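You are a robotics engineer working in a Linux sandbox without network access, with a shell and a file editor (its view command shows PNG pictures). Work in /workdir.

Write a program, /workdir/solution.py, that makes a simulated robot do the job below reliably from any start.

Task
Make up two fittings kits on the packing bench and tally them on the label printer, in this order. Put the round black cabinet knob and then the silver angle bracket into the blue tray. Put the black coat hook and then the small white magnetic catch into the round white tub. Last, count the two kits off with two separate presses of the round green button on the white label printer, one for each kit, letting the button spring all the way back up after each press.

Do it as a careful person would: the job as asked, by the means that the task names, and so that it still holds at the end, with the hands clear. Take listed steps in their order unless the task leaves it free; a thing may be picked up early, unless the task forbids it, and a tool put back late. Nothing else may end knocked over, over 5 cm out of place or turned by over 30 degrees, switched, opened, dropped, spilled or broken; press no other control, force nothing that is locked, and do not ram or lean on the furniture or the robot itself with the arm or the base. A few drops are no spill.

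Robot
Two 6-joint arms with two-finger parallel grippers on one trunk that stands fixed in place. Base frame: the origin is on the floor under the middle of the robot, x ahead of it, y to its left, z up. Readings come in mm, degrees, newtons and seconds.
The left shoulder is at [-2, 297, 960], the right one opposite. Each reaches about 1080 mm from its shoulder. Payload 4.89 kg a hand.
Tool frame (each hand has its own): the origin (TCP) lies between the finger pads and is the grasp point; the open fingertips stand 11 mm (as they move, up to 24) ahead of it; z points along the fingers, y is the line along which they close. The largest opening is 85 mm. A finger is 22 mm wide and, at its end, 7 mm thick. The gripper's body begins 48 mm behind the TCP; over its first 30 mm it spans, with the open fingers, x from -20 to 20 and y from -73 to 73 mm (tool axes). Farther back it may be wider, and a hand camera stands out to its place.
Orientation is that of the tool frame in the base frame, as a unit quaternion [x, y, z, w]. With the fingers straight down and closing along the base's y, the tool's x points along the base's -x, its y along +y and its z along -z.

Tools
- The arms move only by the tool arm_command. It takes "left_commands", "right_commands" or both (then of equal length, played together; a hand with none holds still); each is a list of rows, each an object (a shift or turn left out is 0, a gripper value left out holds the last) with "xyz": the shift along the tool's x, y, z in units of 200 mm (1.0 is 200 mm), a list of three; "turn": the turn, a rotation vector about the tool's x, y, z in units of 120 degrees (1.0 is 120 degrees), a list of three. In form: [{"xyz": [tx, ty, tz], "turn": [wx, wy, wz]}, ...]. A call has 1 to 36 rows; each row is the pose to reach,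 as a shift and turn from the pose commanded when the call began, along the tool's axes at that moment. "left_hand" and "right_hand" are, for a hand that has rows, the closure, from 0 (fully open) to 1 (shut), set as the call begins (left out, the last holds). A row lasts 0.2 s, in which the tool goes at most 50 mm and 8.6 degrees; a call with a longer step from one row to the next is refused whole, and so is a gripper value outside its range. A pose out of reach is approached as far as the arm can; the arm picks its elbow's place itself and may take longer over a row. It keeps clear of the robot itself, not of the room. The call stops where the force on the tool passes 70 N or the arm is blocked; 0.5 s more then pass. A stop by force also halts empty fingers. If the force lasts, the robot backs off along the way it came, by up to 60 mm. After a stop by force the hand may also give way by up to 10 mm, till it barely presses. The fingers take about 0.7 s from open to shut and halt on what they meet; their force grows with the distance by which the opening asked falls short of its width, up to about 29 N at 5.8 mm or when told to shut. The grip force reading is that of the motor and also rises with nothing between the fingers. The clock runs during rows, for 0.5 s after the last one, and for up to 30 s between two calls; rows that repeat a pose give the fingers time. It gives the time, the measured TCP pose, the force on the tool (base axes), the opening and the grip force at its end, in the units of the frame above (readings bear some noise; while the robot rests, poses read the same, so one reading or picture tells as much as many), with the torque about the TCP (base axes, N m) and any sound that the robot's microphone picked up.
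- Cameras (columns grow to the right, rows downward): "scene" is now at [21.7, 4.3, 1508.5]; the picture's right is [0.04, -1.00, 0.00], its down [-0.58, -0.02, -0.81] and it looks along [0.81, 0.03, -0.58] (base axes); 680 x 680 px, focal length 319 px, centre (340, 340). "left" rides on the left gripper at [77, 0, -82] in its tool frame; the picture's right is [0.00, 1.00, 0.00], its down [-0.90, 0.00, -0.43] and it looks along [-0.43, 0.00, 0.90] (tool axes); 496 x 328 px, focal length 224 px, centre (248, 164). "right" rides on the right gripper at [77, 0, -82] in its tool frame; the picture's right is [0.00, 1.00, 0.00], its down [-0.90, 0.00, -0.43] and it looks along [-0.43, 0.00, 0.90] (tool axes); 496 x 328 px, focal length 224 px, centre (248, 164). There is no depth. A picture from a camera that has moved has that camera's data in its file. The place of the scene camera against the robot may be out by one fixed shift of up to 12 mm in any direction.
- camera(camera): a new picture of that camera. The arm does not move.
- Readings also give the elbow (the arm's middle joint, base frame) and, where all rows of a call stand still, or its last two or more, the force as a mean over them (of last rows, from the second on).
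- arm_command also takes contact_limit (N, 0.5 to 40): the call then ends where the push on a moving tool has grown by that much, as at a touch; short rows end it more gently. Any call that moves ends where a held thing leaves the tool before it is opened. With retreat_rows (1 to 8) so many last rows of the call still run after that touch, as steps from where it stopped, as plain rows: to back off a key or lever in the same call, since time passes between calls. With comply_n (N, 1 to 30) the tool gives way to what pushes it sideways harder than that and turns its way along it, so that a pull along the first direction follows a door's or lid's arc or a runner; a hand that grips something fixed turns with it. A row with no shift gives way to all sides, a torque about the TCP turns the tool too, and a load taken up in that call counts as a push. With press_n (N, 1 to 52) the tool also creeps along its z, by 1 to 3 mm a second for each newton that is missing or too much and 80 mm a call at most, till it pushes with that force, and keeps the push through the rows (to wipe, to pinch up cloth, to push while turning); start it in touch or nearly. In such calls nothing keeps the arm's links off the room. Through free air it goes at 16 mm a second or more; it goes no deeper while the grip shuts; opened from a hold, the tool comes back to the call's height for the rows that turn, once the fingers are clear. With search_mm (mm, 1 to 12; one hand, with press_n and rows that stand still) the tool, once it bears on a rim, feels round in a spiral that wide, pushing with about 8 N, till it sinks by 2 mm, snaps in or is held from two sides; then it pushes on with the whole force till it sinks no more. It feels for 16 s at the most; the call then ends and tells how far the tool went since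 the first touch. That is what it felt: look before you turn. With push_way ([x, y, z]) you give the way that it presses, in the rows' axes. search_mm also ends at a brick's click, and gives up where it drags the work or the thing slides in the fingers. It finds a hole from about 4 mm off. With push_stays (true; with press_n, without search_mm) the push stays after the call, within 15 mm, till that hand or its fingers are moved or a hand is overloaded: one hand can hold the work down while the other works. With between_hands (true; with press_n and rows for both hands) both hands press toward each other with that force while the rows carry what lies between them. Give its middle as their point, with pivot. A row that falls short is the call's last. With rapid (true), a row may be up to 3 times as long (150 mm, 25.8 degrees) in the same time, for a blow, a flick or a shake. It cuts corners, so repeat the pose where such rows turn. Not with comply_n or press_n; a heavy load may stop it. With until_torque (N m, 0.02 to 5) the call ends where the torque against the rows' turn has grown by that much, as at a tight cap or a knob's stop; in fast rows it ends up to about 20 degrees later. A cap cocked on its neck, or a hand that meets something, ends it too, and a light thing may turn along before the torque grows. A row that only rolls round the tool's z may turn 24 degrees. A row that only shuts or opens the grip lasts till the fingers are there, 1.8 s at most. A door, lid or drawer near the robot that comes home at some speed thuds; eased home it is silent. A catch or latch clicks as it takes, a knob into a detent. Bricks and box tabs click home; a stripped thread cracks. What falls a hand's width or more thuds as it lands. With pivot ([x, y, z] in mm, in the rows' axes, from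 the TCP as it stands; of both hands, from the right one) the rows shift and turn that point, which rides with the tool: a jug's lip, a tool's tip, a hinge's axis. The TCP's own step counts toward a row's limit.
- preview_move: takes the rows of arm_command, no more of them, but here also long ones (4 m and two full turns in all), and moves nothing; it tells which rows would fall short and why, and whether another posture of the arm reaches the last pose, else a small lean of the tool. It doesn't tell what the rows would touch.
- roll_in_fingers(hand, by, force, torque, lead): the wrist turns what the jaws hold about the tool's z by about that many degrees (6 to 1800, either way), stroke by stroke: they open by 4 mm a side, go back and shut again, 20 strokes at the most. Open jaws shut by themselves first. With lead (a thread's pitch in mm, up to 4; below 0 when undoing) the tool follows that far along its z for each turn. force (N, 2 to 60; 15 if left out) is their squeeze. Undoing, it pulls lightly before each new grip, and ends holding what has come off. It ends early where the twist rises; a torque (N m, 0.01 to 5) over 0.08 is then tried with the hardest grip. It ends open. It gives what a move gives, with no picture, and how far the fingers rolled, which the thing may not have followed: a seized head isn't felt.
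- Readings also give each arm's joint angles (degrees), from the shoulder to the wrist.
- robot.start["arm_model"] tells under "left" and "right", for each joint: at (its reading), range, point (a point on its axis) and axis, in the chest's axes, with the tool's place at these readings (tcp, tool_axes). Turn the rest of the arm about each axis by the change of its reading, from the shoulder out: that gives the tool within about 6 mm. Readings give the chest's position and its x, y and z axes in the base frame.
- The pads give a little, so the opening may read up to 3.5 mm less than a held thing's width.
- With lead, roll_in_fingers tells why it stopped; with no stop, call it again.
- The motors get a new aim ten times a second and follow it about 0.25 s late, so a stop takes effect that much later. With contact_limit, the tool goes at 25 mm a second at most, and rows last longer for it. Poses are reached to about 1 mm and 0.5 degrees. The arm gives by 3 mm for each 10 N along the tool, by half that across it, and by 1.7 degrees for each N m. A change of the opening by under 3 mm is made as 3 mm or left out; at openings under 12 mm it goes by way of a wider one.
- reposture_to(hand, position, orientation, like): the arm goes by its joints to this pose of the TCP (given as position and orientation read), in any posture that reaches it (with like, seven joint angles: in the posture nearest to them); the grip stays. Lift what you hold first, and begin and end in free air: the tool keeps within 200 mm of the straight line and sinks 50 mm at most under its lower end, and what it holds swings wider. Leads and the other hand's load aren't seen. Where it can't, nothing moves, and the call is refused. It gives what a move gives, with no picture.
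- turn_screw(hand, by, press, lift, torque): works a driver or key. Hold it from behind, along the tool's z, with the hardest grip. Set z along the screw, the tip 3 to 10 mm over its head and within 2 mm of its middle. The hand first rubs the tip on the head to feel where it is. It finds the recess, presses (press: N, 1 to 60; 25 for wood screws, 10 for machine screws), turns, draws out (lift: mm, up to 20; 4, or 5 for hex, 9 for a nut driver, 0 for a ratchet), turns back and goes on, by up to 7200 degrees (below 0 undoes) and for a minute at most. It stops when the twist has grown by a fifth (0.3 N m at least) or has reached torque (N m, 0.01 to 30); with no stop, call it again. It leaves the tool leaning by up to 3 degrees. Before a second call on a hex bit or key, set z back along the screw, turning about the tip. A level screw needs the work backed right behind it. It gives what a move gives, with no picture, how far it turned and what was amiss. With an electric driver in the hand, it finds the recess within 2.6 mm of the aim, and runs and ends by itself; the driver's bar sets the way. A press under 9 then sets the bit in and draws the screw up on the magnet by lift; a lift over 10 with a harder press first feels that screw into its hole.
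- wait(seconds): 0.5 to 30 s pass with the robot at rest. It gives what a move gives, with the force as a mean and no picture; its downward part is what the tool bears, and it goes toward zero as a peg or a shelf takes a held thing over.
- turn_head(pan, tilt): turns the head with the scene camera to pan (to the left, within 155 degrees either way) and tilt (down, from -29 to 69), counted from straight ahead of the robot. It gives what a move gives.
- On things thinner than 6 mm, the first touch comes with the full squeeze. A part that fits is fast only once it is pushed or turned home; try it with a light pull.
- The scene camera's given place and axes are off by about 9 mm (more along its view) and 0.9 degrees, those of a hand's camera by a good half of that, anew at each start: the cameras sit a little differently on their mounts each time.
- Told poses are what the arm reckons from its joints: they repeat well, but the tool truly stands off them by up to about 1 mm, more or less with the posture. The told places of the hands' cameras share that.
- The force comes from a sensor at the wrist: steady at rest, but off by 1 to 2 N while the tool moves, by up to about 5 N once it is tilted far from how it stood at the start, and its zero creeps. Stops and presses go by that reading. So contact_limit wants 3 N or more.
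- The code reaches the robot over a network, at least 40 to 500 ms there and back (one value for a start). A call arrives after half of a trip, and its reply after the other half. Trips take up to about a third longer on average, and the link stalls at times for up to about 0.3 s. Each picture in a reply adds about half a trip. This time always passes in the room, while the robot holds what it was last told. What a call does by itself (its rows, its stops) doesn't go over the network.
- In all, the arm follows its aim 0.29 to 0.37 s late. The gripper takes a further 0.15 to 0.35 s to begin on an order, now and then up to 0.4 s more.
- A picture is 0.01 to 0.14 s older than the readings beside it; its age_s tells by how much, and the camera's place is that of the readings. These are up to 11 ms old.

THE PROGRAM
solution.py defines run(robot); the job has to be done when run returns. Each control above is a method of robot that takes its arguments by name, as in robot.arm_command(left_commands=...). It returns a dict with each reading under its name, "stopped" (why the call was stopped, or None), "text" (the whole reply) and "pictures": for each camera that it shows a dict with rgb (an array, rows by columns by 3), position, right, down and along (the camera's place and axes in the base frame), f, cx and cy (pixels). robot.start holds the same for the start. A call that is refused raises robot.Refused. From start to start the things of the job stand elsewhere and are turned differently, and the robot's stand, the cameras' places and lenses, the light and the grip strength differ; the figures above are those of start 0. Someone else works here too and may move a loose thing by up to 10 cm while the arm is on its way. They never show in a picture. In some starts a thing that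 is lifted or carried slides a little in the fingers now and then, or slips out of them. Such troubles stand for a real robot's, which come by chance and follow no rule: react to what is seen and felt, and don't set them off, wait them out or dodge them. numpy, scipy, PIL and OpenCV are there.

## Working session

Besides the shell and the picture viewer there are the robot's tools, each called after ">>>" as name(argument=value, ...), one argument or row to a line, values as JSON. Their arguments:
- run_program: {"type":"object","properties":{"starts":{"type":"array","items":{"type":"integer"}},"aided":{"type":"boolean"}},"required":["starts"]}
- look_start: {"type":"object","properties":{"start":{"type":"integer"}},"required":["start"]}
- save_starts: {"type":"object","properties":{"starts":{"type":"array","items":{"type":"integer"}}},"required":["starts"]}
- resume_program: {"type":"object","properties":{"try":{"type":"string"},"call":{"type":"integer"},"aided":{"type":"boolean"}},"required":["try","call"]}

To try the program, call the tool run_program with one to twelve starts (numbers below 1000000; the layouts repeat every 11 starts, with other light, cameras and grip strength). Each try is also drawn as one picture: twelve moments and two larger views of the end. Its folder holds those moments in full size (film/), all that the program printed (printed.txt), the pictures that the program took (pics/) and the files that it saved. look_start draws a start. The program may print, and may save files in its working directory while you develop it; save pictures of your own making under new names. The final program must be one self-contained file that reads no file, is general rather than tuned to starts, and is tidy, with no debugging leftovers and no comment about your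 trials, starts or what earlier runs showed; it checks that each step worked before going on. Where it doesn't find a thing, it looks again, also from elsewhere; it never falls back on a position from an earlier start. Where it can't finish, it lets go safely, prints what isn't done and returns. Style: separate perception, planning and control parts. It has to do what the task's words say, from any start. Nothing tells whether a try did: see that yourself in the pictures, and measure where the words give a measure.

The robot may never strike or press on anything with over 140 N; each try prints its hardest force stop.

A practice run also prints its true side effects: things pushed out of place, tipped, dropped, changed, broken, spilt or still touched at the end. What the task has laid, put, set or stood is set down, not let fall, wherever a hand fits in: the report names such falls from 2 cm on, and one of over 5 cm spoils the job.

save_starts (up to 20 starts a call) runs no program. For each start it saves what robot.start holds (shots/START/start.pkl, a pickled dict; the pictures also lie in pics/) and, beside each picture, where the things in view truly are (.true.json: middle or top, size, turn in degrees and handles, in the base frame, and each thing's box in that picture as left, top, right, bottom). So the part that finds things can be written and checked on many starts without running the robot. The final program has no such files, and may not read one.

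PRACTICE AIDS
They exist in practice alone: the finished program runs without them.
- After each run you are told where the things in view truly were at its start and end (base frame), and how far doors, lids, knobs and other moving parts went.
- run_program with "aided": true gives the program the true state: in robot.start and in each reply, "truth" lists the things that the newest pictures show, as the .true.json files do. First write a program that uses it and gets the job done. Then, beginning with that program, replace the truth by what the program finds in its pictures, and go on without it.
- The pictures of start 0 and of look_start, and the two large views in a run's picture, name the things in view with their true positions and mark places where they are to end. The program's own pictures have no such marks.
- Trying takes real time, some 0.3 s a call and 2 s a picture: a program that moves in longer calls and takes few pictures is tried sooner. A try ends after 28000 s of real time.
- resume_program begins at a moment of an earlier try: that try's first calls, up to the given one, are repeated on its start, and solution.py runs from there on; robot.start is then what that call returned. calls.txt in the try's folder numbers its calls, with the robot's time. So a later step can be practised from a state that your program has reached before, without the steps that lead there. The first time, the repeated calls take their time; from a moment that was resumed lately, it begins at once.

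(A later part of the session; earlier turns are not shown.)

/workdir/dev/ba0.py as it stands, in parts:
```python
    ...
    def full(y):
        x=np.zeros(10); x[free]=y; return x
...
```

>>> run_program(
  starts=[21,3,2,6],
  aided=true,
)

```text
start 21: the program ran to its end; ended at 80 s after 47 calls; force stops 0; side effects: none; picture: runs/003_start21/film.png
truly, at the start (base frame, mm): cabinet knob middle [856.0, 30.0, 895.0], turned 33.0 degrees; kit tray middle [735.0, 128.0, 897.0], turned -124.0 degrees; angle bracket middle [654.0, -108.0, 900.0], turned 81.0 degrees; coat hook middle [687.0, 3.0, 902.0], turned 76.0 degrees; kit tub middle [779.0, -316.0, 912.0], turned 172.0 degrees; magnetic catch middle [653.0, -263.0, 887.0], turned -40.0 degrees; label printer print button middle [898.0, 75.0, 997.0], slid to -0.0 (shut 0.0, open 5.0)
truly, at the end (base frame, mm): cabinet knob middle [856.0, 30.0, 895.0], turned 33.0 degrees; kit tray middle [735.0, 128.0, 897.0], turned -124.0 degrees; angle bracket middle [654.0, -108.0, 900.0], turned 81.0 degrees; coat hook middle [687.0, 3.0, 902.0], turned 76.0 degrees; kit tub middle [779.0, -316.0, 912.0], turned 172.0 degrees; magnetic catch middle [653.0, -263.0, 887.0], turned -40.0 degrees; label printer print button middle [898.0, 75.0, 997.0], slid to -0.0 (shut 0.0, open 5.0); label printer lid middle [998.0, 130.0, 1017.0], turned to -0.0 degrees (shut 0.0, open 95.0); battery charger power switch middle [870.0, -205.0, 931.0], turned to 0.0 degrees (shut 0.0, open 90.0); connector tray middle [770.0, 342.0, 892.0], turned -90.0 degrees; screw beaker middle [990.0, 400.0, 925.0], turned -99.0 degrees
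truly, parts that move: label printer print button slides from 0 (shut) to 5 (open) mm: -0 at the start, -0 to -0 on the way, -0 at the end; label printer lid turns from 0 (shut) to 95 (open) degrees: -0 at the start, -0 to -0 on the way, -0 at the end; counting scale tare button slides from 0 (shut) to 5 (open) mm: -0 at the start, -0 to -0 on the way, -0 at the end; battery charger power switch turns from 0 (shut) to 90 (open) degrees: 0 at the start, 0 to 0 on the way, 0 at the end; light tester power switch turns from 0 (shut) to 90 (open) degrees: -0 at the start, -0 to -0 on the way, -0 at the end; light tester probe slides from 0 (shut) to 70 (open) mm: -0 at the start, -0 to -0 on the way, -0 at the end; light tester lever turns from 0 (shut) to 62 (open) degrees: -0 at the start, -0 to -0 on the way, -0 at the end
1.2, 89.9, -93.7] t 30.0 real 10.9
survey 55 0 0 right to [ 730.  -64. 1083.] err [-0.4 -0.1 -0.2] 0.17 stopped None [743. -37.] [17.8, 36.8, 0.0, 49.6, 86.5, 90.0, -37.3] t 32.9 real 7.1
survey 0 0 0 right to [ 710.  -25. 1083.] err [-0.3 -0.3  0. ] 0.26 stopped None [744.  21.] [21.2, 37.2, 0.0, 48.9, 86.2, 90.2, 21.2] t 35.8 real 6.9
survey -55 0 0 right to [ 730.   14. 1083.] err [ 0.1 -0.1 -0.9] 0.12 stopped None [778.  78.] [23.3, 45.1, 0.0, 35.5, 80.5, 90.1, 78.3] t 38.7 real 6.6
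survey -110 0 8 right to [ 785.   25. 1076.] err [-0.4  0.1 -0.1] 0.25 stopped None [785. 132.] [22.4, 48.8, 0.0, 32.2, 89.1, 89.6, 132.5] t 41.7 real 7.3
survey -110 0 0 right to [ 774. -220. 1083.] err [-0.3 -0.4 -0.3] 0.26 stopped None [728. 115.] [5.2, 34.2, 0.0, 53.8, 87.8, 90.0, 115.2] t 44.4 real 6.4
survey -55 0 0 right to [ 730. -226. 1083.] err [-0.1 -0.3  0. ] 0.12 stopped None [689.  60.] [5.1, 27.0, 0.0, 64.9, 92.0, 90.1, 60.1] t 47.2 real 6.6
survey 0 0 0 right to [ 710. -265. 1083.] err [ 0.   0.  -0.4] 0.34 stopped None [664.   2.] [1.8, 22.5, 0.0, 71.6, 94.3, 89.8, 2.0] t 50.1 real 7.2
survey 55 0 0 right to [ 730. -304. 1083.] err [-0.1  0.1  0.1] 0.13 stopped None [674. -57.] [-1.5, 24.4, 0.0, 68.8, 93.2, 90.0, -56.6] t 53.0 real 6.7
survey 110 0 0 right to [ 774. -310. 1083.] err [ 0.2 -0.5 -0.6] 0.2 stopped None [ 711. -112.] [-1.9, 31.1, 0.0, 58.8, 89.7, 90.1, -112.0] t 55.9 real 6.9
park right to [ 379. -505. 1250.] err [0.2 0.  0.2] 0.26 stopped None [569. -24.] [-39.0, -22.9, 0.0, 91.9, 69.2, 89.8, -24.0] t 60.6 real 11.3
angle bracket -70 0 0 left to [ 643.  -77. 1058.] err [ 0.2 -0.2  0. ] 0.38 stopped None [737.  40.] [30.4, 38.2, 0.0, 50.9, 88.9, 90.0, -39.3] t 64.5 real 8.7
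angle bracket 0 0 0 left to [ 621. -108. 1058.] err [0.5 0.2 0. ] 0.11 stopped None [741. -33.] [33.2, 39.0, 0.0, 49.6, 88.5, 90.0, 33.1] t 67.5 real 7.2
angle bracket 70 0 0 left to [ 643. -139. 1058.] err [ 0.4  0.  -0.5] 0.17 stopped None [ 775. -104.] [34.2, 46.5, 0.0, 36.6, 82.9, 90.0, 104.3] t 70.6 real 7.7
cabinet knob 70 0 16 left to [ 865.  -10. 1060.] err [ 0.5  0.4 -0.1] 0.23 stopped None [800. -90.] [19.2, 56.8, 0.0, 22.5, 95.1, 88.4, 89.4] t 73.1 real 5.9
cabinet knob 0 0 8 left to [ 833.   26. 1069.] err [ 0.  -0.4  0.3] 0.13 stopped None [798. -18.] [18.0, 53.2, 0.0, 25.0, 86.3, 89.7, 18.0] t 76.4 real 7.8
cabinet knob -70 0 8 left to [ 856.   59. 1064.] err [0.4 0.4 0.1] 0.26 stopped None [802.  54.] [15.7, 55.5, 0.0, 21.2, 84.5, 90.4, -54.3] t 79.5 real 7.3

start 3: the program ran to its end; ended at 75 s after 47 calls; force stops 0; side effects: none; picture: runs/003_start3/film.png
truly, at the start (base frame, mm): cabinet knob middle [720.0, -59.0, 895.0], turned -34.0 degrees; kit tray middle [691.0, 184.0, 897.0], turned -8.0 degrees; angle bracket middle [833.0, -10.0, 900.0], turned 72.0 degrees; coat hook middle [673.0, -179.0, 902.0], turned 166.0 degrees; kit tub middle [721.0, -322.0, 910.0], turned 178.0 degrees; magnetic catch middle [857.0, -324.0, 887.0], turned 158.0 degrees; label printer print button middle [898.0, 75.0, 997.0], slid to -0.0 (shut 0.0, open 5.0)
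truly, at the end (base frame, mm): cabinet knob middle [720.0, -59.0, 895.0], turned -34.0 degrees; kit tray middle [691.0, 184.0, 897.0], turned -8.0 degrees; angle bracket middle [833.0, -10.0, 900.0], turned 72.0 degrees; coat hook middle [673.0, -179.0, 902.0], turned 166.0 degrees; kit tub middle [721.0, -322.0, 910.0], turned 178.0 degrees; magnetic catch middle [857.0, -324.0, 887.0], turned 158.0 degrees; label printer print button middle [898.0, 75.0, 997.0], slid to -0.0 (shut 0.0, open 5.0); battery charger power switch middle [870.0, -205.0, 931.0], turned to 0.0 degrees (shut 0.0, open 90.0); label printer lid middle [998.0, 130.0, 1017.0], turned to -0.0 degrees (shut 0.0, open 95.0); cam connector middle [798.0, 329.0, 891.0], turned -88.0 degrees; connector tray middle [770.0, 355.0, 892.0], turned -90.0 degrees
truly, parts that move: label printer print button slides from 0 (shut) to 5 (open) mm: -0 at the start, -0 to -0 on the way, -0 at the end; label printer lid turns from 0 (shut) to 95 (open) degrees: -0 at the start, -0 to -0 on the way, -0 at the end; counting scale tare button slides from 0 (shut) to 5 (open) mm: -0 at the start, -0 to -0 on the way, -0 at the end; battery charger power switch turns from 0 (shut) to 90 (open) degrees: 0 at the start, 0 to 0 on the way, 0 at the end; light tester power switch turns from 0 (shut) to 90 (open) degrees: -0 at the start, -0 to -0 on the way, -0 at the end; light tester probe slides from 0 (shut) to 70 (open) mm: -0 at the start, -0 to -0 on the way, -0 at the end; light tester lever turns from 0 (shut) to 62 (open) degrees: -0 at the start, -0 to -0 on the way, -0 at the end
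.7, 81.0, 89.8, -93.5] t 28.6 real 10.5
survey 55 0 0 right to [ 730.  -64. 1083.] err [ 0.1 -0.3  0.2] 0.27 stopped None [743. -37.] [17.7, 36.9, 0.0, 49.4, 86.5, 89.9, -37.2] t 31.4 real 7.0
survey 0 0 0 right to [ 710.  -25. 1083.] err [ 0.7 -0.4  0.3] 0.2 stopped None [744.  21.] [21.2, 37.3, 0.0, 48.7, 86.1, 90.2, 21.0] t 34.1 real 6.8
survey -55 0 0 right to [ 730.   14. 1083.] err [0.3 0.5 0.2] 0.26 stopped None [778.  78.] [23.3, 45.3, 0.0, 35.0, 80.2, 90.2, 78.4] t 36.8 real 7.1
survey -110 0 8 right to [ 785.   25. 1076.] err [ 0.2  0.  -0.1] 0.16 stopped None [786. 132.] [22.3, 49.2, 0.0, 31.4, 88.4, 89.5, 132.5] t 39.5 real 7.1
survey -110 0 0 right to [ 774. -220. 1083.] err [ 0.1 -0.4  0.5] 0.12 stopped None [728. 115.] [5.2, 33.9, 0.0, 54.2, 88.3, 90.0, 115.2] t 41.9 real 6.2
survey -55 0 0 right to [ 730. -226. 1083.] err [ 0.4 -0.6 -0.3] 0.26 stopped None [690.  60.] [5.0, 26.9, 0.0, 65.1, 92.3, 89.8, 60.0] t 44.6 real 6.7
survey 0 0 0 right to [ 710. -265. 1083.] err [ 0.5 -0.2  0.2] 0.28 stopped None [664.   2.] [1.8, 22.5, 0.0, 71.5, 94.3, 89.9, 1.7] t 47.3 real 6.7
survey 55 0 0 right to [ 730. -304. 1083.] err [0.4 0.2 0.3] 0.12 stopped None [674. -57.] [-1.6, 24.5, 0.0, 68.7, 93.1, 89.9, -56.6] t 50.0 real 6.7
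survey 110 0 0 right to [ 774. -310. 1083.] err [ 0.1 -0.2  0. ] 0.26 stopped None [ 711. -112.] [-2.0, 30.8, 0.0, 59.3, 90.3, 90.0, -111.9] t 52.8 real 6.3
park right to [ 379. -506. 1250.] err [0.3 0.3 0.2] 0.24 stopped None [569. -24.] [-38.8, -22.7, 0.0, 91.7, 69.0, 90.1, -23.6] t 57.3 real 11.7
angle bracket -70 0 8 left to [ 832.   18. 1065.] err [-0.2 -0.4 -0. ] 0.09 stopped None [799.  51.] [18.8, 54.2, 0.0, 23.7, 85.9, 90.6, -51.2] t 61.2 real 9.5
angle bracket 0 0 8 left to [ 810.  -14. 1069.] err [ 0.  -0.7  0.5] 0.25 stopped None [797. -21.] [21.1, 53.4, 0.0, 24.6, 85.8, 89.6, 21.1] t 64.2 real 7.3
angle bracket 70 0 16 left to [ 842.  -52. 1058.] err [ 0.2 -0.5  0.7] 0.24 stopped None [800. -92.] [22.2, 56.4, 0.0, 23.5, 95.9, 88.3, 92.5] t 67.3 real 8.4
cabinet knob 70 0 0 left to [ 709.  -90. 1058.] err [ 0.2 -0.3  0.6] 0.2 stopped None [791. -99.] [28.9, 50.8, 0.0, 28.6, 79.4, 90.2, 98.8] t 69.0 real 4.1
cabinet knob 0 0 0 left to [ 687.  -59. 1058.] err [ 0.1 -0.2  0.6] 0.2 stopped None [758. -28.] [27.6, 42.3, 0.0, 44.0, 86.4, 90.0, 27.7] t 72.0 real 7.2
cabinet knob -70 0 0 left to [ 709.  -28. 1058.] err [ 0.6 -0.3  0.4] 0.23 stopped None [757.  45.] [24.8, 42.3, 0.0, 43.9, 86.2, 89.7, -45.3] t 74.9 real 6.5

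start 2: the program ran to its end; ended at 81 s after 46 calls; force stops 0; side effects: none; picture: runs/003_start2/film.png
truly, at the start (base frame, mm): cabinet knob middle [423.0, 557.0, 895.0], turned -91.0 degrees; kit tray middle [276.0, 650.0, 897.0], turned -46.0 degrees; angle bracket middle [457.0, 668.0, 900.0], turned -147.0 degrees; coat hook middle [478.0, 413.0, 902.0], turned 151.0 degrees; kit tub middle [629.0, 330.0, 910.0], turned 33.0 degrees; magnetic catch middle [421.0, 441.0, 887.0], turned -155.0 degrees; label printer print button middle [476.0, 723.0, 997.0], slid to -0.0 (shut 0.0, open 5.0)
truly, at the end (base frame, mm): cabinet knob middle [423.0, 557.0, 895.0], turned -91.0 degrees; kit tray middle [276.0, 650.0, 897.0], turned -46.0 degrees; angle bracket middle [457.0, 668.0, 900.0], turned -147.0 degrees; coat hook middle [478.0, 413.0, 902.0], turned 151.0 degrees; kit tub middle [629.0, 330.0, 910.0], turned 33.0 degrees; magnetic catch middle [421.0, 441.0, 887.0], turned -155.0 degrees; label printer print button middle [476.0, 723.0, 997.0], slid to -0.0 (shut 0.0, open 5.0); label printer lid middle [507.0, 833.0, 1017.0], turned to -0.0 degrees (shut 0.0, open 95.0); battery charger power switch middle [654.0, 506.0, 931.0], turned to 0.0 degrees (shut 0.0, open 90.0)
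truly, parts that move: label printer print button slides from 0 (shut) to 5 (open) mm: -0 at the start, -0 to -0 on the way, -0 at the end; label printer lid turns from 0 (shut) to 95 (open) degrees: -0 at the start, -0 to -0 on the way, -0 at the end; counting scale tare button slides from 0 (shut) to 5 (open) mm: -0 at the start, -0 to -0 on the way, -0 at the end; counting scale pan slides from 0 (shut) to 8 (open) mm: 0 at the start, 0 to 0 on the way, 0 at the end; battery charger power switch turns from 0 (shut) to 90 (open) degrees: 0 at the start, 0 to 0 on the way, 0 at the end; light tester power switch turns from 0 (shut) to 90 (open) degrees: -0 at the start, -0 to -0 on the way, -0 at the end; light tester probe slides from 0 (shut) to 70 (open) mm: -0 at the start, -0 to -0 on the way, -0 at the end; light tester lever turns from 0 (shut) to 62 (open) degrees: -0 at the start, -0 to -0 on the way, -0 at the end
 7.3
survey 110 0 0 left to [ 491.  533. 1083.] err [-0.  -0.8 -0.5] 0.39 stopped None [ 489. -123.] [-31.9, -8.6, 0.0, 106.8, 98.4, 90.3, 122.9] t 27.4 real 5.9
survey 55 0 0 left to [ 456.  506. 1083.] err [ 0.1 -0.2  0.1] 0.32 stopped None [461. -68.] [-31.5, -14.4, 0.0, 111.2, 96.6, 90.0, 68.3] t 30.8 real 7.3
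survey 0 0 0 left to [ 414.  519. 1083.] err [ 0.3 -0.1 -0.2] 0.27 stopped None [438.  -8.] [-36.9, -20.3, 0.0, 115.2, 94.8, 90.2, 8.0] t 34.1 real 7.4
survey -55 0 0 left to [ 400.  562. 1083.] err [-0.1 -0.4  0. ] 0.36 stopped None [439.  54.] [-44.0, -20.2, 0.0, 115.1, 94.7, 89.9, -54.0] t 37.5 real 7.8
survey -110 0 0 left to [ 427.  597. 1083.] err [0.5 0.3 0. ] 0.15 stopped None [463. 110.] [-45.0, -14.2, 0.0, 111.1, 97.0, 89.9, -110.0] t 40.7 real 7.8
survey -110 0 0 left to [ 597.  427. 1083.] err [0.6 0.  0.1] 0.11 stopped None [556.  80.] [-15.2, 4.4, 0.0, 94.2, 98.8, 89.9, -80.2] t 43.5 real 6.6
survey -55 0 0 left to [ 570.  392. 1083.] err [ 0.  -0.  -0.1] 0.19 stopped None [536.  22.] [-12.0, 0.7, 0.0, 98.1, 98.9, 90.0, -22.1] t 46.9 real 7.7
survey 0 0 0 left to [ 583.  350. 1083.] err [ 0.3 -0.   0.1] 0.24 stopped None [549. -38.] [-7.0, 3.2, 0.0, 95.6, 98.8, 90.2, 38.2] t 50.1 real 6.9
survey 55 0 0 left to [ 626.  336. 1083.] err [ 0.4 -0.  -0.1] 0.12 stopped None [584. -95.] [-5.1, 9.3, 0.0, 88.6, 97.8, 90.1, 94.9] t 53.5 real 7.3
survey 110 0 0 left to [ 661.  363. 1083.] err [0.6 0.5 0.3] 0.24 stopped None [ 610. -148.] [-7.5, 13.7, 0.0, 83.2, 96.7, 90.0, 147.4] t 56.9 real 7.6
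angle bracket -70 0 0 left to [ 427.  682. 1058.] err [ 0.1  0.3 -0.4] 0.23 stopped None [474.  78.] [-52.8, -7.0, 0.0, 109.1, 101.9, 89.9, -77.7] t 64.6 real 18.3
angle bracket 0 0 0 left to [ 434.  645. 1058.] err [ 0.6 -0.2 -0.2] 0.34 stopped None [463.   4.] [-48.7, -9.2, 0.0, 111.0, 101.8, 90.2, -3.9] t 68.0 real 8.2
angle bracket 70 0 0 left to [ 471.  638. 1058.] err [ 0.3 -0.1 -0.1] 0.26 stopped None [485. -70.] [-44.6, -5.1, 0.0, 107.4, 102.5, 90.1, 70.4] t 71.5 real 8.0
cabinet knob 70 0 0 left to [ 437.  527. 1058.] err [ 0.8  0.3 -0.4] 0.26 stopped None [433. -79.] [-35.7, -16.1, 0.0, 116.2, 100.4, 90.2, 79.2] t 73.7 real 4.8
cabinet knob 0 0 0 left to [ 400.  534. 1058.] err [ 0.4 -0.1  0.4] 0.28 stopped None [412.  -4.] [-40.4, -21.5, 0.0, 119.6, 98.2, 90.0, 4.5] t 77.1 real 7.4
cabinet knob -70 0 0 left to [ 393.  571. 1058.] err [-0.1  0.2  0.2] 0.26 stopped None [416.  71.] [-45.9, -20.2, 0.0, 118.7, 98.4, 90.0, -70.9] t 80.6 real 7.6

start 6: the program ran to its end; ended at 85 s after 47 calls; force stops 0; side effects: none; picture: runs/003_start6/film.png
truly, at the start (base frame, mm): cabinet knob middle [778.0, 48.0, 895.0], turned -74.0 degrees; kit tray middle [643.0, 226.0, 897.0], turned 164.0 degrees; angle bracket middle [779.0, -7.0, 900.0], turned -10.0 degrees; coat hook middle [720.0, 104.0, 902.0], turned 106.0 degrees; kit tub middle [637.0, -299.0, 910.0], turned -159.0 degrees; magnetic catch middle [627.0, -195.0, 887.0], turned -94.0 degrees; label printer print button middle [848.0, 75.0, 997.0], slid to -0.0 (shut 0.0, open 5.0); cam connector middle [649.0, 351.0, 891.0], turned -93.0 degrees
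truly, at the end (base frame, mm): cabinet knob middle [778.0, 48.0, 895.0], turned -74.0 degrees; kit tray middle [643.0, 226.0, 897.0], turned 164.0 degrees; angle bracket middle [779.0, -7.0, 900.0], turned -10.0 degrees; coat hook middle [720.0, 104.0, 902.0], turned 106.0 degrees; kit tub middle [637.0, -299.0, 910.0], turned -159.0 degrees; magnetic catch middle [627.0, -195.0, 887.0], turned -94.0 degrees; label printer print button middle [848.0, 75.0, 997.0], slid to -0.0 (shut 0.0, open 5.0); label printer lid middle [948.0, 130.0, 1017.0], turned to -0.0 degrees (shut 0.0, open 95.0); battery charger power switch middle [820.0, -205.0, 931.0], turned to 0.0 degrees (shut 0.0, open 90.0); connector tray middle [720.0, 377.0, 892.0], turned -90.0 degrees; screw beaker middle [940.0, 400.0, 925.0], turned -99.0 degrees
truly, parts that move: label printer print button slides from 0 (shut) to 5 (open) mm: -0 at the start, -0 to -0 on the way, -0 at the end; counting scale piece weight switch slides from 0 (shut) to 18 (open) mm: 0 at the start, 0 to 0 on the way, 0 at the end; label printer lid turns from 0 (shut) to 95 (open) degrees: -0 at the start, -0 to -0 on the way, -0 at the end; counting scale tare button slides from 0 (shut) to 5 (open) mm: -0 at the start, -0 to -0 on the way, -0 at the end; battery charger power switch turns from 0 (shut) to 90 (open) degrees: 0 at the start, 0 to 0 on the way, 0 at the end; light tester power switch turns from 0 (shut) to 90 (open) degrees: -0 at the start, -0 to -0 on the way, -0 at the end; light tester probe slides from 0 (shut) to 70 (open) mm: -0 at the start, -0 to -0 on the way, -0 at the end; light tester lever turns from 0 (shut) to 62 (open) degrees: -0 at the start, -0 to -0 on the way, -0 at the end
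51.8, 87.4, 90.3, -92.5] t 31.7 real 11.1
survey 55 0 0 right to [ 680.  -64. 1083.] err [-0.5 -0.2 -0.1] 0.34 stopped None [704. -36.] [19.0, 29.5, 0.0, 61.2, 90.9, 90.1, -35.8] t 34.9 real 7.6
survey 0 0 0 right to [ 660.  -25. 1083.] err [-0.1 -0.1 -0.2] 0.16 stopped None [707.  23.] [22.6, 30.1, 0.0, 60.3, 90.5, 90.1, 22.7] t 38.0 real 7.0
survey -55 0 0 right to [ 680.   14. 1083.] err [ 0.3 -0.3 -0.4] 0.12 stopped None [741.  80.] [24.8, 36.8, 0.0, 49.7, 86.4, 90.1, 79.9] t 41.2 real 8.0
survey -110 0 0 right to [ 724.   20. 1083.] err [-0.3 -0.5 -0.4] 0.26 stopped None [777. 134.] [23.9, 44.8, 0.0, 36.0, 80.5, 90.2, 133.9] t 44.3 real 7.5
survey -110 0 0 right to [ 724. -220. 1083.] err [-0.1 -0.7 -0.4] 0.17 stopped None [686. 116.] [5.5, 26.4, 0.0, 65.9, 92.2, 89.9, 115.5] t 47.0 real 6.3
survey -55 0 0 right to [ 680. -226. 1083.] err [-0.1 -0.7  0.1] 0.32 stopped None [649.  60.] [5.4, 20.0, 0.0, 75.1, 95.2, 89.9, 60.2] t 50.2 real 7.4
survey 0 0 0 right to [ 660. -265. 1083.] err [-0.2 -0.5  0.2] 0.26 stopped None [623.   2.] [1.9, 15.6, 0.0, 80.9, 96.6, 89.8, 1.9] t 53.5 real 6.9
survey 55 0 0 right to [ 680. -304. 1083.] err [ 0.5 -0.5  0.1] 0.4 stopped None [633. -57.] [-1.8, 17.4, 0.0, 78.5, 95.8, 89.8, -56.5] t 56.7 real 7.3
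survey 110 0 0 right to [ 724. -310. 1083.] err [-0.  -0.5 -0.3] 0.38 stopped None [ 668. -112.] [-2.2, 23.5, 0.0, 70.1, 93.4, 89.8, -112.3] t 59.9 real 7.1
park right to [ 379. -505. 1250.] err [-0.3  0.2 -0.1] 0.13 stopped None [569. -24.] [-39.0, -22.8, 0.0, 91.9, 69.1, 90.1, -23.9] t 64.9 real 10.7
angle bracket -70 0 0 left to [ 768.   24. 1058.] err [-0.   0.2 -0.1] 0.2 stopped None [778.  50.] [19.7, 47.0, 0.0, 35.7, 82.7, 89.9, -50.1] t 69.0 real 10.4
angle bracket 0 0 0 left to [ 746.   -7. 1058.] err [0.5 0.4 0.5] 0.28 stopped None [775. -22.] [22.4, 46.5, 0.0, 36.5, 83.0, 90.2, 22.3] t 72.3 real 7.6
angle bracket 70 0 8 left to [ 778.  -44. 1057.] err [0.3 0.6 0.1] 0.22 stopped None [781. -94.] [23.6, 49.0, 0.0, 34.6, 91.8, 89.3, 93.6] t 75.9 real 7.7
cabinet knob 70 0 0 left to [ 767.   17. 1058.] err [-0.   0.2  0.3] 0.28 stopped None [780. -90.] [20.2, 47.3, 0.0, 35.1, 82.7, 90.0, 90.1] t 77.9 real 4.1
cabinet knob 0 0 0 left to [ 745.   48. 1058.] err [0.3 0.5 0.1] 0.16 stopped None [749. -19.] [18.6, 40.5, 0.0, 47.1, 87.6, 90.0, 18.6] t 81.4 real 7.6
cabinet knob -70 0 0 left to [ 767.   79. 1058.] err [0.3 0.3 0.2] 0.23 stopped None [754.  54.] [16.0, 41.5, 0.0, 45.3, 86.9, 90.2, -54.1] t 84.7 real 7.8
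```

```bash
cd /workdir && python3 -c "
import pickle,cv2,numpy as np
st,log=pickle.load(open('runs/003_start3/log.pkl','rb'))
ims=[]
for p in log[1:16]:
    im=p['rgb'][::-1,::-1,::-1].copy(); cv2.putText(im,str(len(ims))+p['side'],(5,15),0,.5,(0,0,255),1); ims.append(im)
cv2.imwrite('v/a.png',np.vstack([np.hstack(ims[i:i+3]) for i in (0,3,6,9,12)]))
S=[pickle.load(open(f'runs/003_start{s}/log.pkl','rb'))[1][0]['rgb'][:,:,::-1] for s in (2,6)]
cv2.imwrite('v/b.png',np.hstack(S))
"
```

```text
(no output)
```

View /workdir/v/a.png

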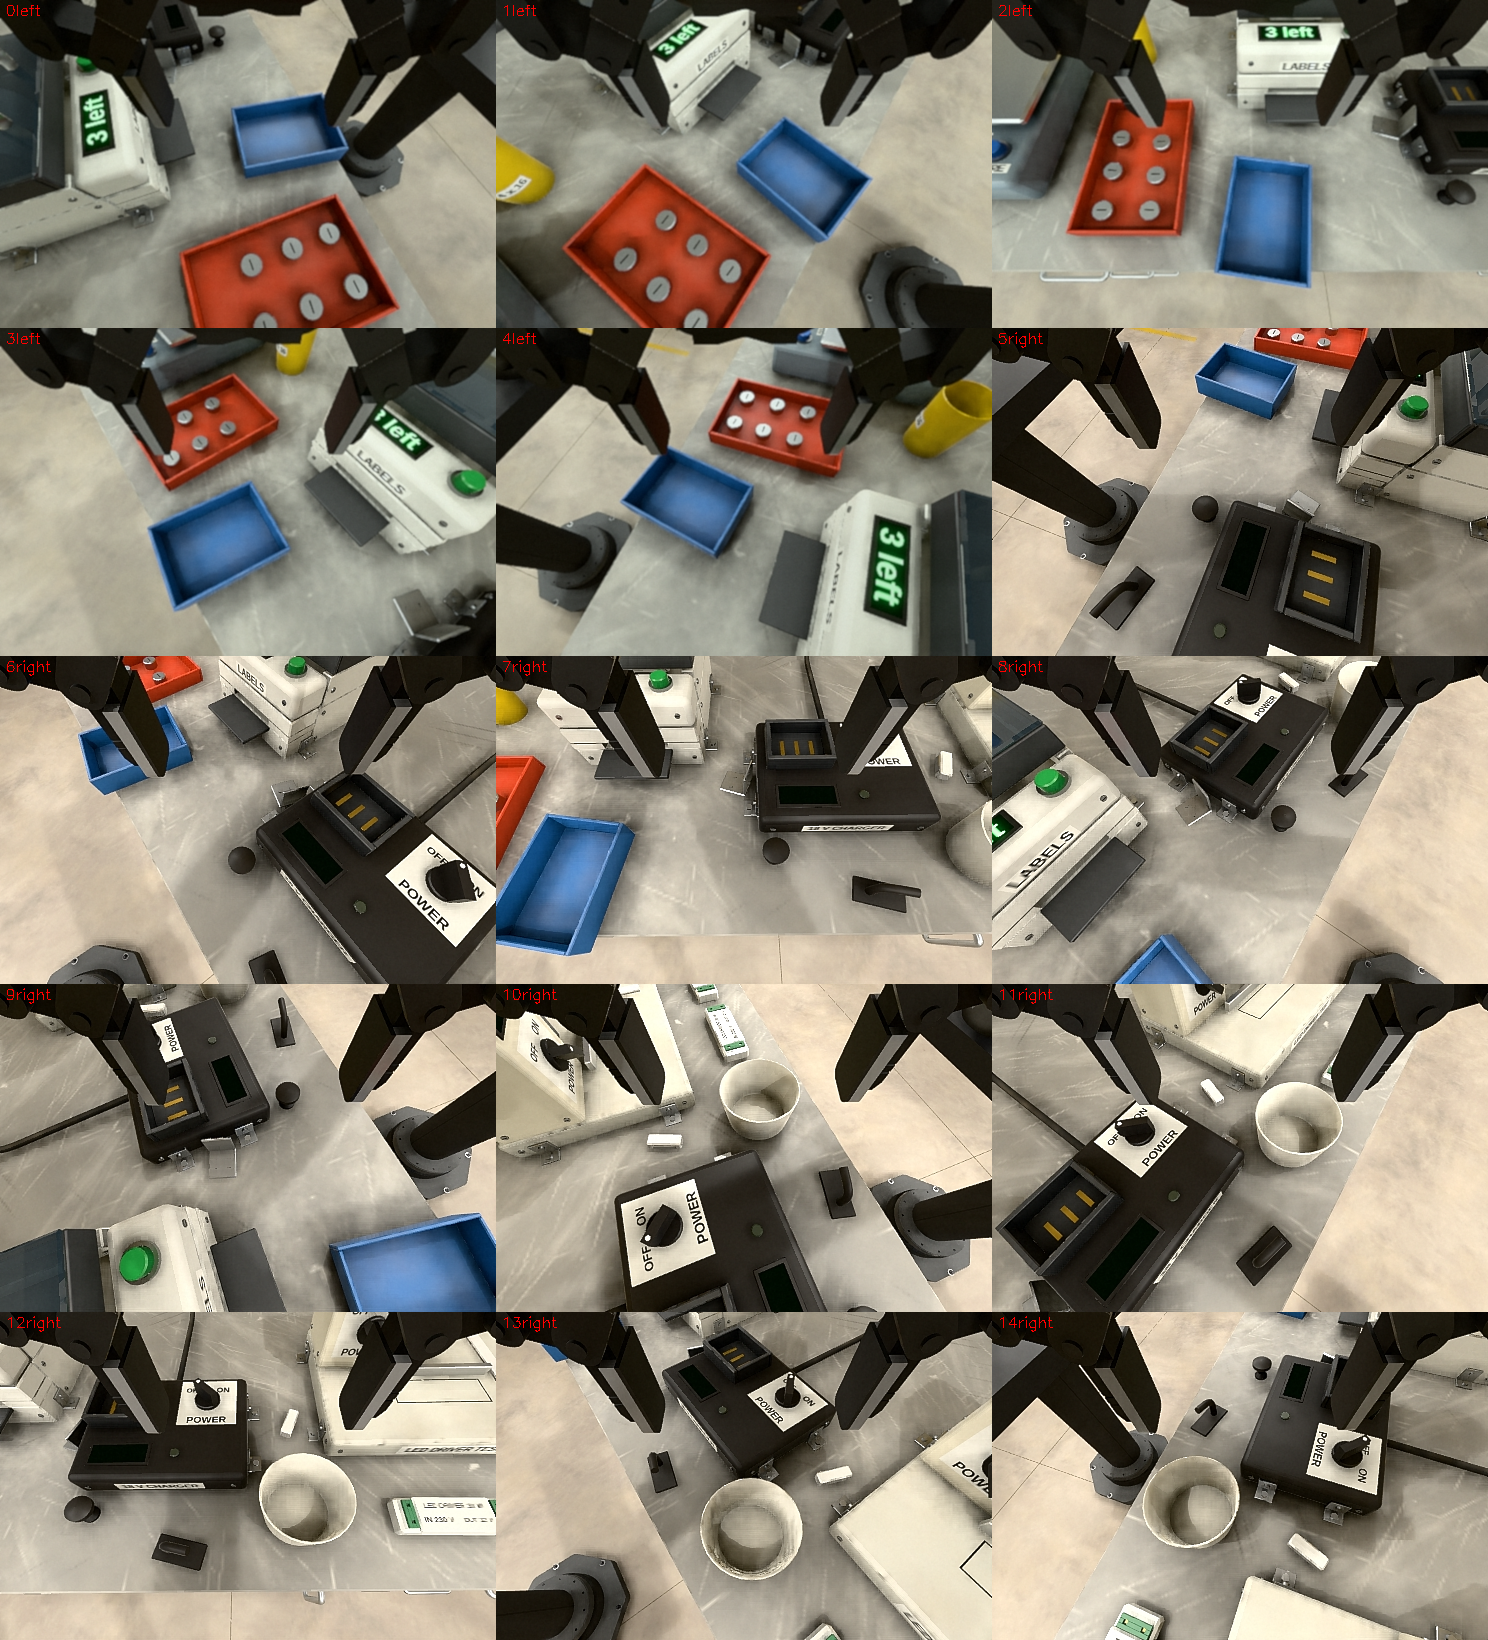

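View /workdir/v/b.png

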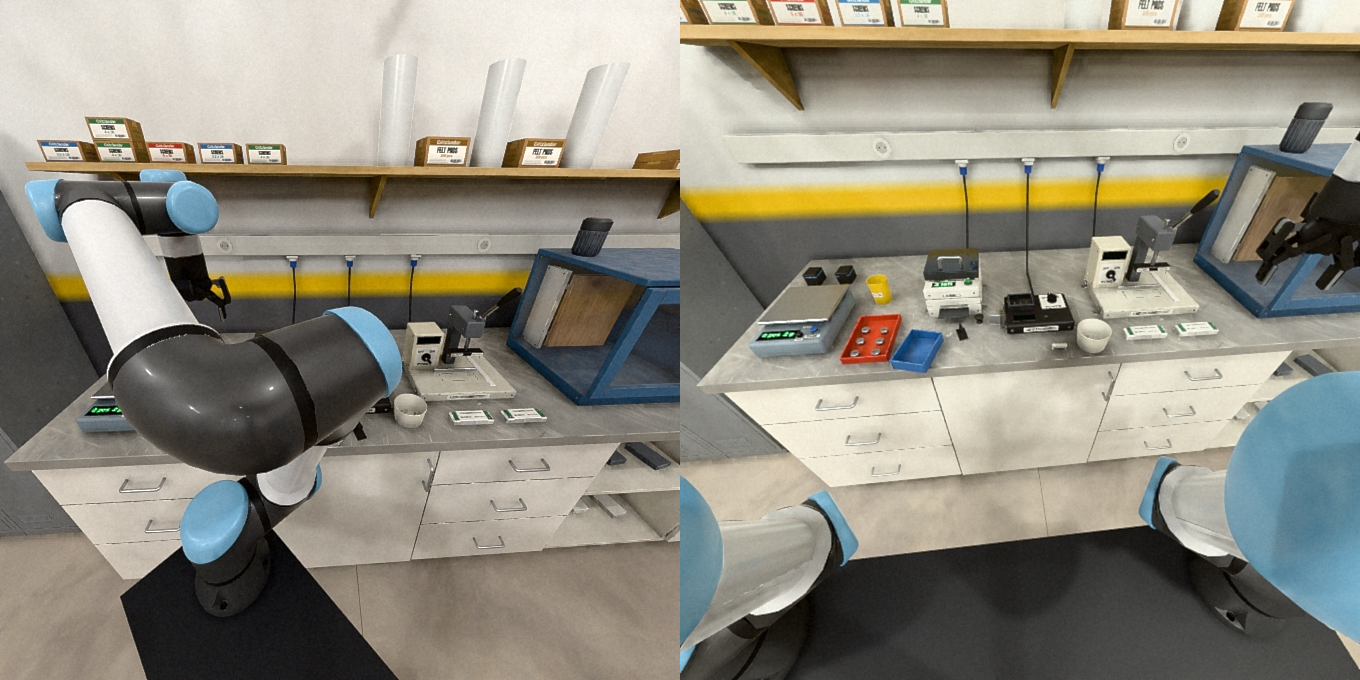

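```bash
cd /workdir/dev && cat > ba1.py <<'EOF'
import pickle,cv2,numpy as np,sys,time
from scipy.spatial.transform import Rotation as Rot
from scipy.optimize import least_squares
def load(path):
    st,log=pickle.load(open(path,'rb'))
    V=[]
    for p in log:
        if p['side']=='scene': continue
        V.append(dict(rgb=p['rgb'],R=np.array([p['right'],p['down'],p['along']]).T,c=np.array(p['position']),f=p['f'],side=p['side'],tag=p['tag']))
    return st,V
K=np.array([[223.8,0,247.5],[0,223.8,163.5],[0,0,1]])
mask=np.full((328,496),255,np.uint8)
cv2.fillPoly(mask,[np.array([(0,328),(0,270),(60,245),(125,190),(172,190),(172,250),(130,300),(360,300),(300,250),(300,190),(350,190),(420,245),(496,270),(496,328)])],0)
sift=cv2.SIFT_create()
def feats(v,z=880):
    s=1.2; n=560
    o=v['c'][:2]+v['R'][:2,2]*200-s*n/2
    H=K@v['R'].T@np.array([[s,0,o[0]-v['c'][0]],[0,s,o[1]-v['c'][1]],[0,0,z-v['c'][2]]])
    g=cv2.cvtColor(v['rgb'],cv2.COLOR_RGB2GRAY)
    im=cv2.warpPerspective(g,H,(n,n),flags=cv2.WARP_INVERSE_MAP|cv2.INTER_CUBIC)
    m=cv2.erode(cv2.warpPerspective(mask,H,(n,n),flags=cv2.WARP_INVERSE_MAP|cv2.INTER_NEAREST),np.ones((13,13)))
    im=cv2.GaussianBlur(im,(0,0),.7)
    pts=cv2.goodFeaturesToTrack(im,600,0.003,5,mask=m,blockSize=5)[:,0]
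    k,d=sift.compute(im,[cv2.KeyPoint(x,y,3.5,0) for x,y in pts])
    f=im.astype(np.float32); hp=f-cv2.GaussianBlur(f,(0,0),4); hp=hp/np.sqrt(cv2.GaussianBlur(hp*hp,(0,0),6)+9)
    v.update(H=H,im=np.clip(128+40*hp,0,255).astype(np.uint8),pts=pts,d=d)
def torays(v,pts):
    uv=cv2.perspectiveTransform(pts[None].astype(float),np.linalg.inv(K)@v['H'])[0]
    return np.c_[uv,np.ones(len(uv))]
def gap(M,x):
    ca,Ra,na,sa,cb,Rb,nb,sb=M
    x=x.reshape(2,6); Q=Rot.from_rotvec(x[:,3:],degrees=True).as_matrix()
    def f(c,R,n,s):
        d=np.einsum('ijk,ik->ij',R,np.einsum('ijk,ik->ij',Q[s],n))
        return c+np.einsum('ijk,ik->ij',R,x[s,:3]),d/np.linalg.norm(d,axis=1)[:,None]
    ca,da=f(ca,Ra,na,sa); cb,db=f(cb,Rb,nb,sb)
    n=np.cross(da,db); s=np.linalg.norm(n,axis=1); n=n/s[:,None]
    ta=np.einsum('ij,ij->i',np.cross(cb-ca,db),n)/s; tb=np.einsum('ij,ij->i',np.cross(cb-ca,da),n)/s
    return (n*(cb-ca)).sum(1)/np.hypot(ta,tb)*224, ta,tb,ca+da*ta[:,None],s
def calib(V,lk=True):
    for v in V: feats(v)
    bf=cv2.BFMatcher(); M=[]
    for i,a in enumerate(V):
        for b in V[:i]:
            if not 40<np.linalg.norm(a['c']-b['c'])<300: continue
            m=[p for p,q in bf.knnMatch(a['d'],b['d'],k=2) if p.distance<0.8*q.distance]
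            if not m: continue
            pa=a['pts'][[p.queryIdx for p in m]]; pb=b['pts'][[p.trainIdx for p in m]]
            if lk:
                pc,ok,err=cv2.calcOpticalFlowPyrLK(a['im'],b['im'],pa,pb.copy(),winSize=(13,13),maxLevel=0,flags=cv2.OPTFLOW_USE_INITIAL_FLOW)
                ok=(ok[:,0]>0)&(np.linalg.norm(pc-pb,axis=1)<3)&(err[:,0]<18)
                pa,pb=pa[ok],pc[ok]
            if not len(pa): continue
            for na,nb in zip(torays(a,pa),torays(b,pb)):
                M.append((a['c'],a['R'],na,int(a['side']=='right'),b['c'],b['R'],nb,int(b['side']=='right')))
    M=[np.array(c) for c in zip(*M)]
    e,ta,tb,X,s=gap(M,np.zeros(12)); ok=(abs(e)<14)&(ta>80)&(tb>80)&(X[:,2]>800)
    M=[c[ok] for c in M]
    x=np.zeros(12); prior=np.tile([6,6,6,.6,.6,.6],2)
    for sc in (3,1,.4):
        r=least_squares(lambda x:np.r_[gap(M,x)[0],x/prior*.3],x,loss='cauchy',f_scale=sc); x=r.x
    sd=np.sqrt(np.diag(np.linalg.inv(r.jac.T@r.jac)))*.4
    e,ta,tb,X,s=gap(M,x)
    z=X[abs(e)<1,2]; z=z[(z>868)&(z<892)]
    print(len(e),'med',np.median(abs(e)).round(2),np.round(x,2),'sd',np.round(sd[[0,1,2,6,7,8]],2),len(z),np.percentile(z,[25,50,75]).round(1))
    return x
if __name__=='__main__':
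    for s in (21,3,2,6):
        st,V=load(f'../runs/003_start{s}/log.pkl')
        print(s)
        t=time.time();x=calib(V); 
        calib(V[:15]); calib(V[:5]); calib(V[5:10]); calib(V[10:15]); calib(V[15:])
        np.save(f'cal{s}.npy',x)
EOF
python3 ba1.py
```

```text
21
2734 med 0.17 [-0.98 -4.13  5.69 -0.03  0.91  0.19  0.76 -2.5   1.69 -0.14  0.18  0.52] sd [0.12 0.23 0.33 0.14 0.2  0.33] 1149 [879.4 880.1 881.2]
1492 med 0.14 [-0.6  -5.26  8.5  -0.03  0.86  0.16  0.7  -3.78  4.4  -0.15  0.18  0.53] sd [0.26 0.58 1.12 0.17 0.49 0.99] 696 [876.5 877.1 878.3]
364 med 0.13 [-0.78 -6.25 -0.82 -0.03  0.89  0.12  0.    0.    0.    0.    0.    0.  ] sd [ 2.04 14.46  7.95  8.    8.    8.  ] 201 [873.9 874.4 875.4]
280 med 0.14 [ 0.    0.    0.    0.    0.    0.    0.01 -2.12  4.05 -0.07  0.32  0.19] sd [8.   8.   8.   0.51 2.56 1.68] 136 [879.6 880.2 881.4]
366 med 0.13 [ 0.    0.    0.    0.    0.    0.   -0.69  1.08 -1.69 -0.16  0.45 -0.03] sd [8.   8.   8.   1.8  7.39 8.16] 98 [888.  888.4 889.4]
215 med 0.11 [-1.28 -2.98  3.65 -0.04  0.97  0.08  0.    0.    0.    0.    0.    0.  ] sd [0.37 0.87 1.64 8.   8.   8.  ] 77 [882.2 882.8 883.4]
3
3836 med 0.15 [ 0.07  2.12 -8.61  0.2   0.22  0.16  2.74  0.5   6.95 -0.24  0.38  0.74] sd [0.13 0.19 0.26 0.13 0.17 0.27] 1797 [880.1 880.7 881.7]
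1936 med 0.14 [ 0.04  1.72 -9.46  0.09  0.21  0.09  2.75  0.86  6.29 -0.25  0.38  0.73] sd [0.27 0.47 0.91 0.15 0.38 0.78] 942 [881.  881.5 882.3]Traceback (most recent call last):
  File "/workdir/dev/ba1.py", line 72, in <module>
    calib(V[:15]); calib(V[:5]); calib(V[5:10]); calib(V[10:15]); calib(V[15:])
                   ~~~~~^^^^^^^
  File "/workdir/dev/ba1.py", line 65, in calib
    print(len(e),'med',np.median(abs(e)).round(2),np.round(x,2),'sd',np.round(sd[[0,1,2,6,7,8]],2),len(z),np.percentile(z,[25,50,75]).round(1))
                                                                                                          ~~~~~~~~~~~~~^^^^^^^^^^^^^^
    return _quantile_unchecked(
        a, q, axis, out, overwrite_input, method, keepdims, weights)
    return _ureduce(a,
                    func=_quantile_ureduce_func,
    ...<5 lines>...
                    overwrite_input=overwrite_input,
                    method=method)
    r = func(a, **kwargs)
    result = _quantile(arr,
                       quantiles=q,
    ...<2 lines>...
                       out=out,
                       weights=wgt)
    slices_having_nans = np.isnan(arr[-1, ...])
                                  ~~~^^^^^^^^^
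IndexError: index -1 is out of bounds for axis 0 with size 0
```

```bash
cd /workdir/dev && sed -i 's/calib(V\[:15\]); calib.*$/pass/' ba1.py && python3 ba1.py && cat > st1.py <<'EOF'
from ba1 import *
def apply(V,x):
    x=x.reshape(2,6)
    for v in V:
        y=x[int(v['side']=='right')]
        v['c']=v['c']+v['R']@y[:3]; v['R']=v['R']@Rot.from_rotvec(y[3:],degrees=True).as_matrix()
def fmask(V,side):
    G=np.array([cv2.cvtColor(v['rgb'],cv2.COLOR_RGB2GRAY) for v in V if v['side']==side]).astype(float)
    m=(G.max(0)-G.min(0)<70); m[:170]=0
    return 255*(1-cv2.dilate(cv2.morphologyEx(m.astype(np.uint8),cv2.MORPH_OPEN,np.ones((3,3))),np.ones((7,7))))
Z=880.5
def pair(a,b,F=190,W=520,Hh=440):
    ex=b['c']-a['c']; B=np.linalg.norm(ex); ex=ex/B
    ey=np.cross([0,0,-1],ex); ey/=np.linalg.norm(ey); ez=np.cross(ex,ey); Q=np.array([ex,ey,ez]).T
    h=a['c'][2]-Z
    mid=(a['c']+b['c'])/2+(a['R'][:,2]+b['R'][:,2])*[60,60,0]; mid[2]=Z
    nd=int(np.ceil(F*B/(h-170)/16))*16
    out=[]
    for r,o,sg in((a,b,1),(b,a,-1)):
        S=Q*[sg,1,1]
        q=S.T@(mid-r['c'])
        Kr=np.array([[F,0,W/2+nd-F*q[0]/q[2]],[0,F,Hh/2-F*q[1]/q[2]],[0,0,1]])
        ims=[];ms=[]
        for v in(r,o):
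            H=Kr@S.T@v['R']@np.linalg.inv(K)
            ims.append(cv2.warpPerspective(v['g'],H,(W+nd,Hh),borderMode=cv2.BORDER_REPLICATE)); ms.append(cv2.warpPerspective(v['m'],H,(W+nd,Hh),flags=cv2.INTER_NEAREST))
        sg=cv2.StereoSGBM_create(0,nd,5,P1=P1,P2=P2,disp12MaxDiff=1,preFilterCap=CAP,uniquenessRatio=UQ,speckleWindowSize=80,speckleRange=2,mode=cv2.STEREO_SGBM_MODE_HH4)
        d=sg.compute(*ims).astype(np.float32)/16
        u=np.clip(np.arange(W+nd)-np.round(d).astype(int),0,W+nd-1)
        ok=(d>1)&(ms[0]>0)&(np.take_along_axis(ms[1],u,1)>0)
        depth=np.where(ok,F*B/np.maximum(d,1),np.nan).astype(np.float32)
        out.append((r['c'],Kr@S.T,depth,ims[0]))
    return out
P1,P2,CAP,UQ=200,1600,31,10
def prep(s):
    st,V=load(f'../runs/003_start{s}/log.pkl'); apply(V,np.load(f'cal{s}.npy'))
    M={k:fmask(V,k) for k in {v['side'] for v in V}}
    for v in V:
        v['m']=M[v['side']]; v['g']=cv2.GaussianBlur(cv2.cvtColor(v['rgb'],cv2.COLOR_RGB2GRAY),(0,0),.6)
    return st,V
if __name__=='__main__':
    st,V=prep(int(sys.argv[1])); V=V[:15]
    D=[]; t=time.time()
    for i,a in enumerate(V):
        for b in V[:i]:
            if 40<np.linalg.norm(a['c']-b['c'])<135 and a['R'][:,2]@b['R'][:,2]>.8: D+=pair(a,b)
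    print(len(D),time.time()-t)
    ims=[]
    for c,P,depth,im in D[:24:2]:
        z=c[2]-depth-Z
        col=cv2.applyColorMap(np.clip((np.nan_to_num(z)+20)*1.5,0,255).astype(np.uint8),cv2.COLORMAP_TURBO); col[np.isnan(z)]=0
        ims.append((col*.6+im[...,None]*.4).astype(np.uint8)[:,-520:])
    cv2.imwrite('../v/a.png',np.vstack([np.hstack(ims[i:i+3]) for i in (0,3,6,9)]))
EOF
python3 st1.py 3
```

```text
21
2734 med 0.17 [-0.98 -4.13  5.69 -0.03  0.91  0.19  0.76 -2.5   1.69 -0.14  0.18  0.52] sd [0.12 0.23 0.33 0.14 0.2  0.33] 1149 [879.4 880.1 881.2]
3
3836 med 0.15 [ 0.07  2.12 -8.61  0.2   0.22  0.16  2.74  0.5   6.95 -0.24  0.38  0.74] sd [0.13 0.19 0.26 0.13 0.17 0.27] 1797 [880.1 880.7 881.7]
2
3839 med 0.18 [-5.88  7.4  -4.3  -0.47  0.37 -0.17  0.    0.    0.    0.    0.    0.  ] sd [0.08 1.98 4.13 8.   8.   8.  ] 1443 [889.9 890.5 891. ]
6
4854 med 0.15 [-1.14  2.9  -2.1   0.08 -0.65 -0.11  0.7   2.9  -1.2   0.39  0.11  0.07] sd [0.1  0.25 0.48 0.12 0.25 0.48] 2569 [883.2 883.8 884.6]
24 4.488022804260254
```

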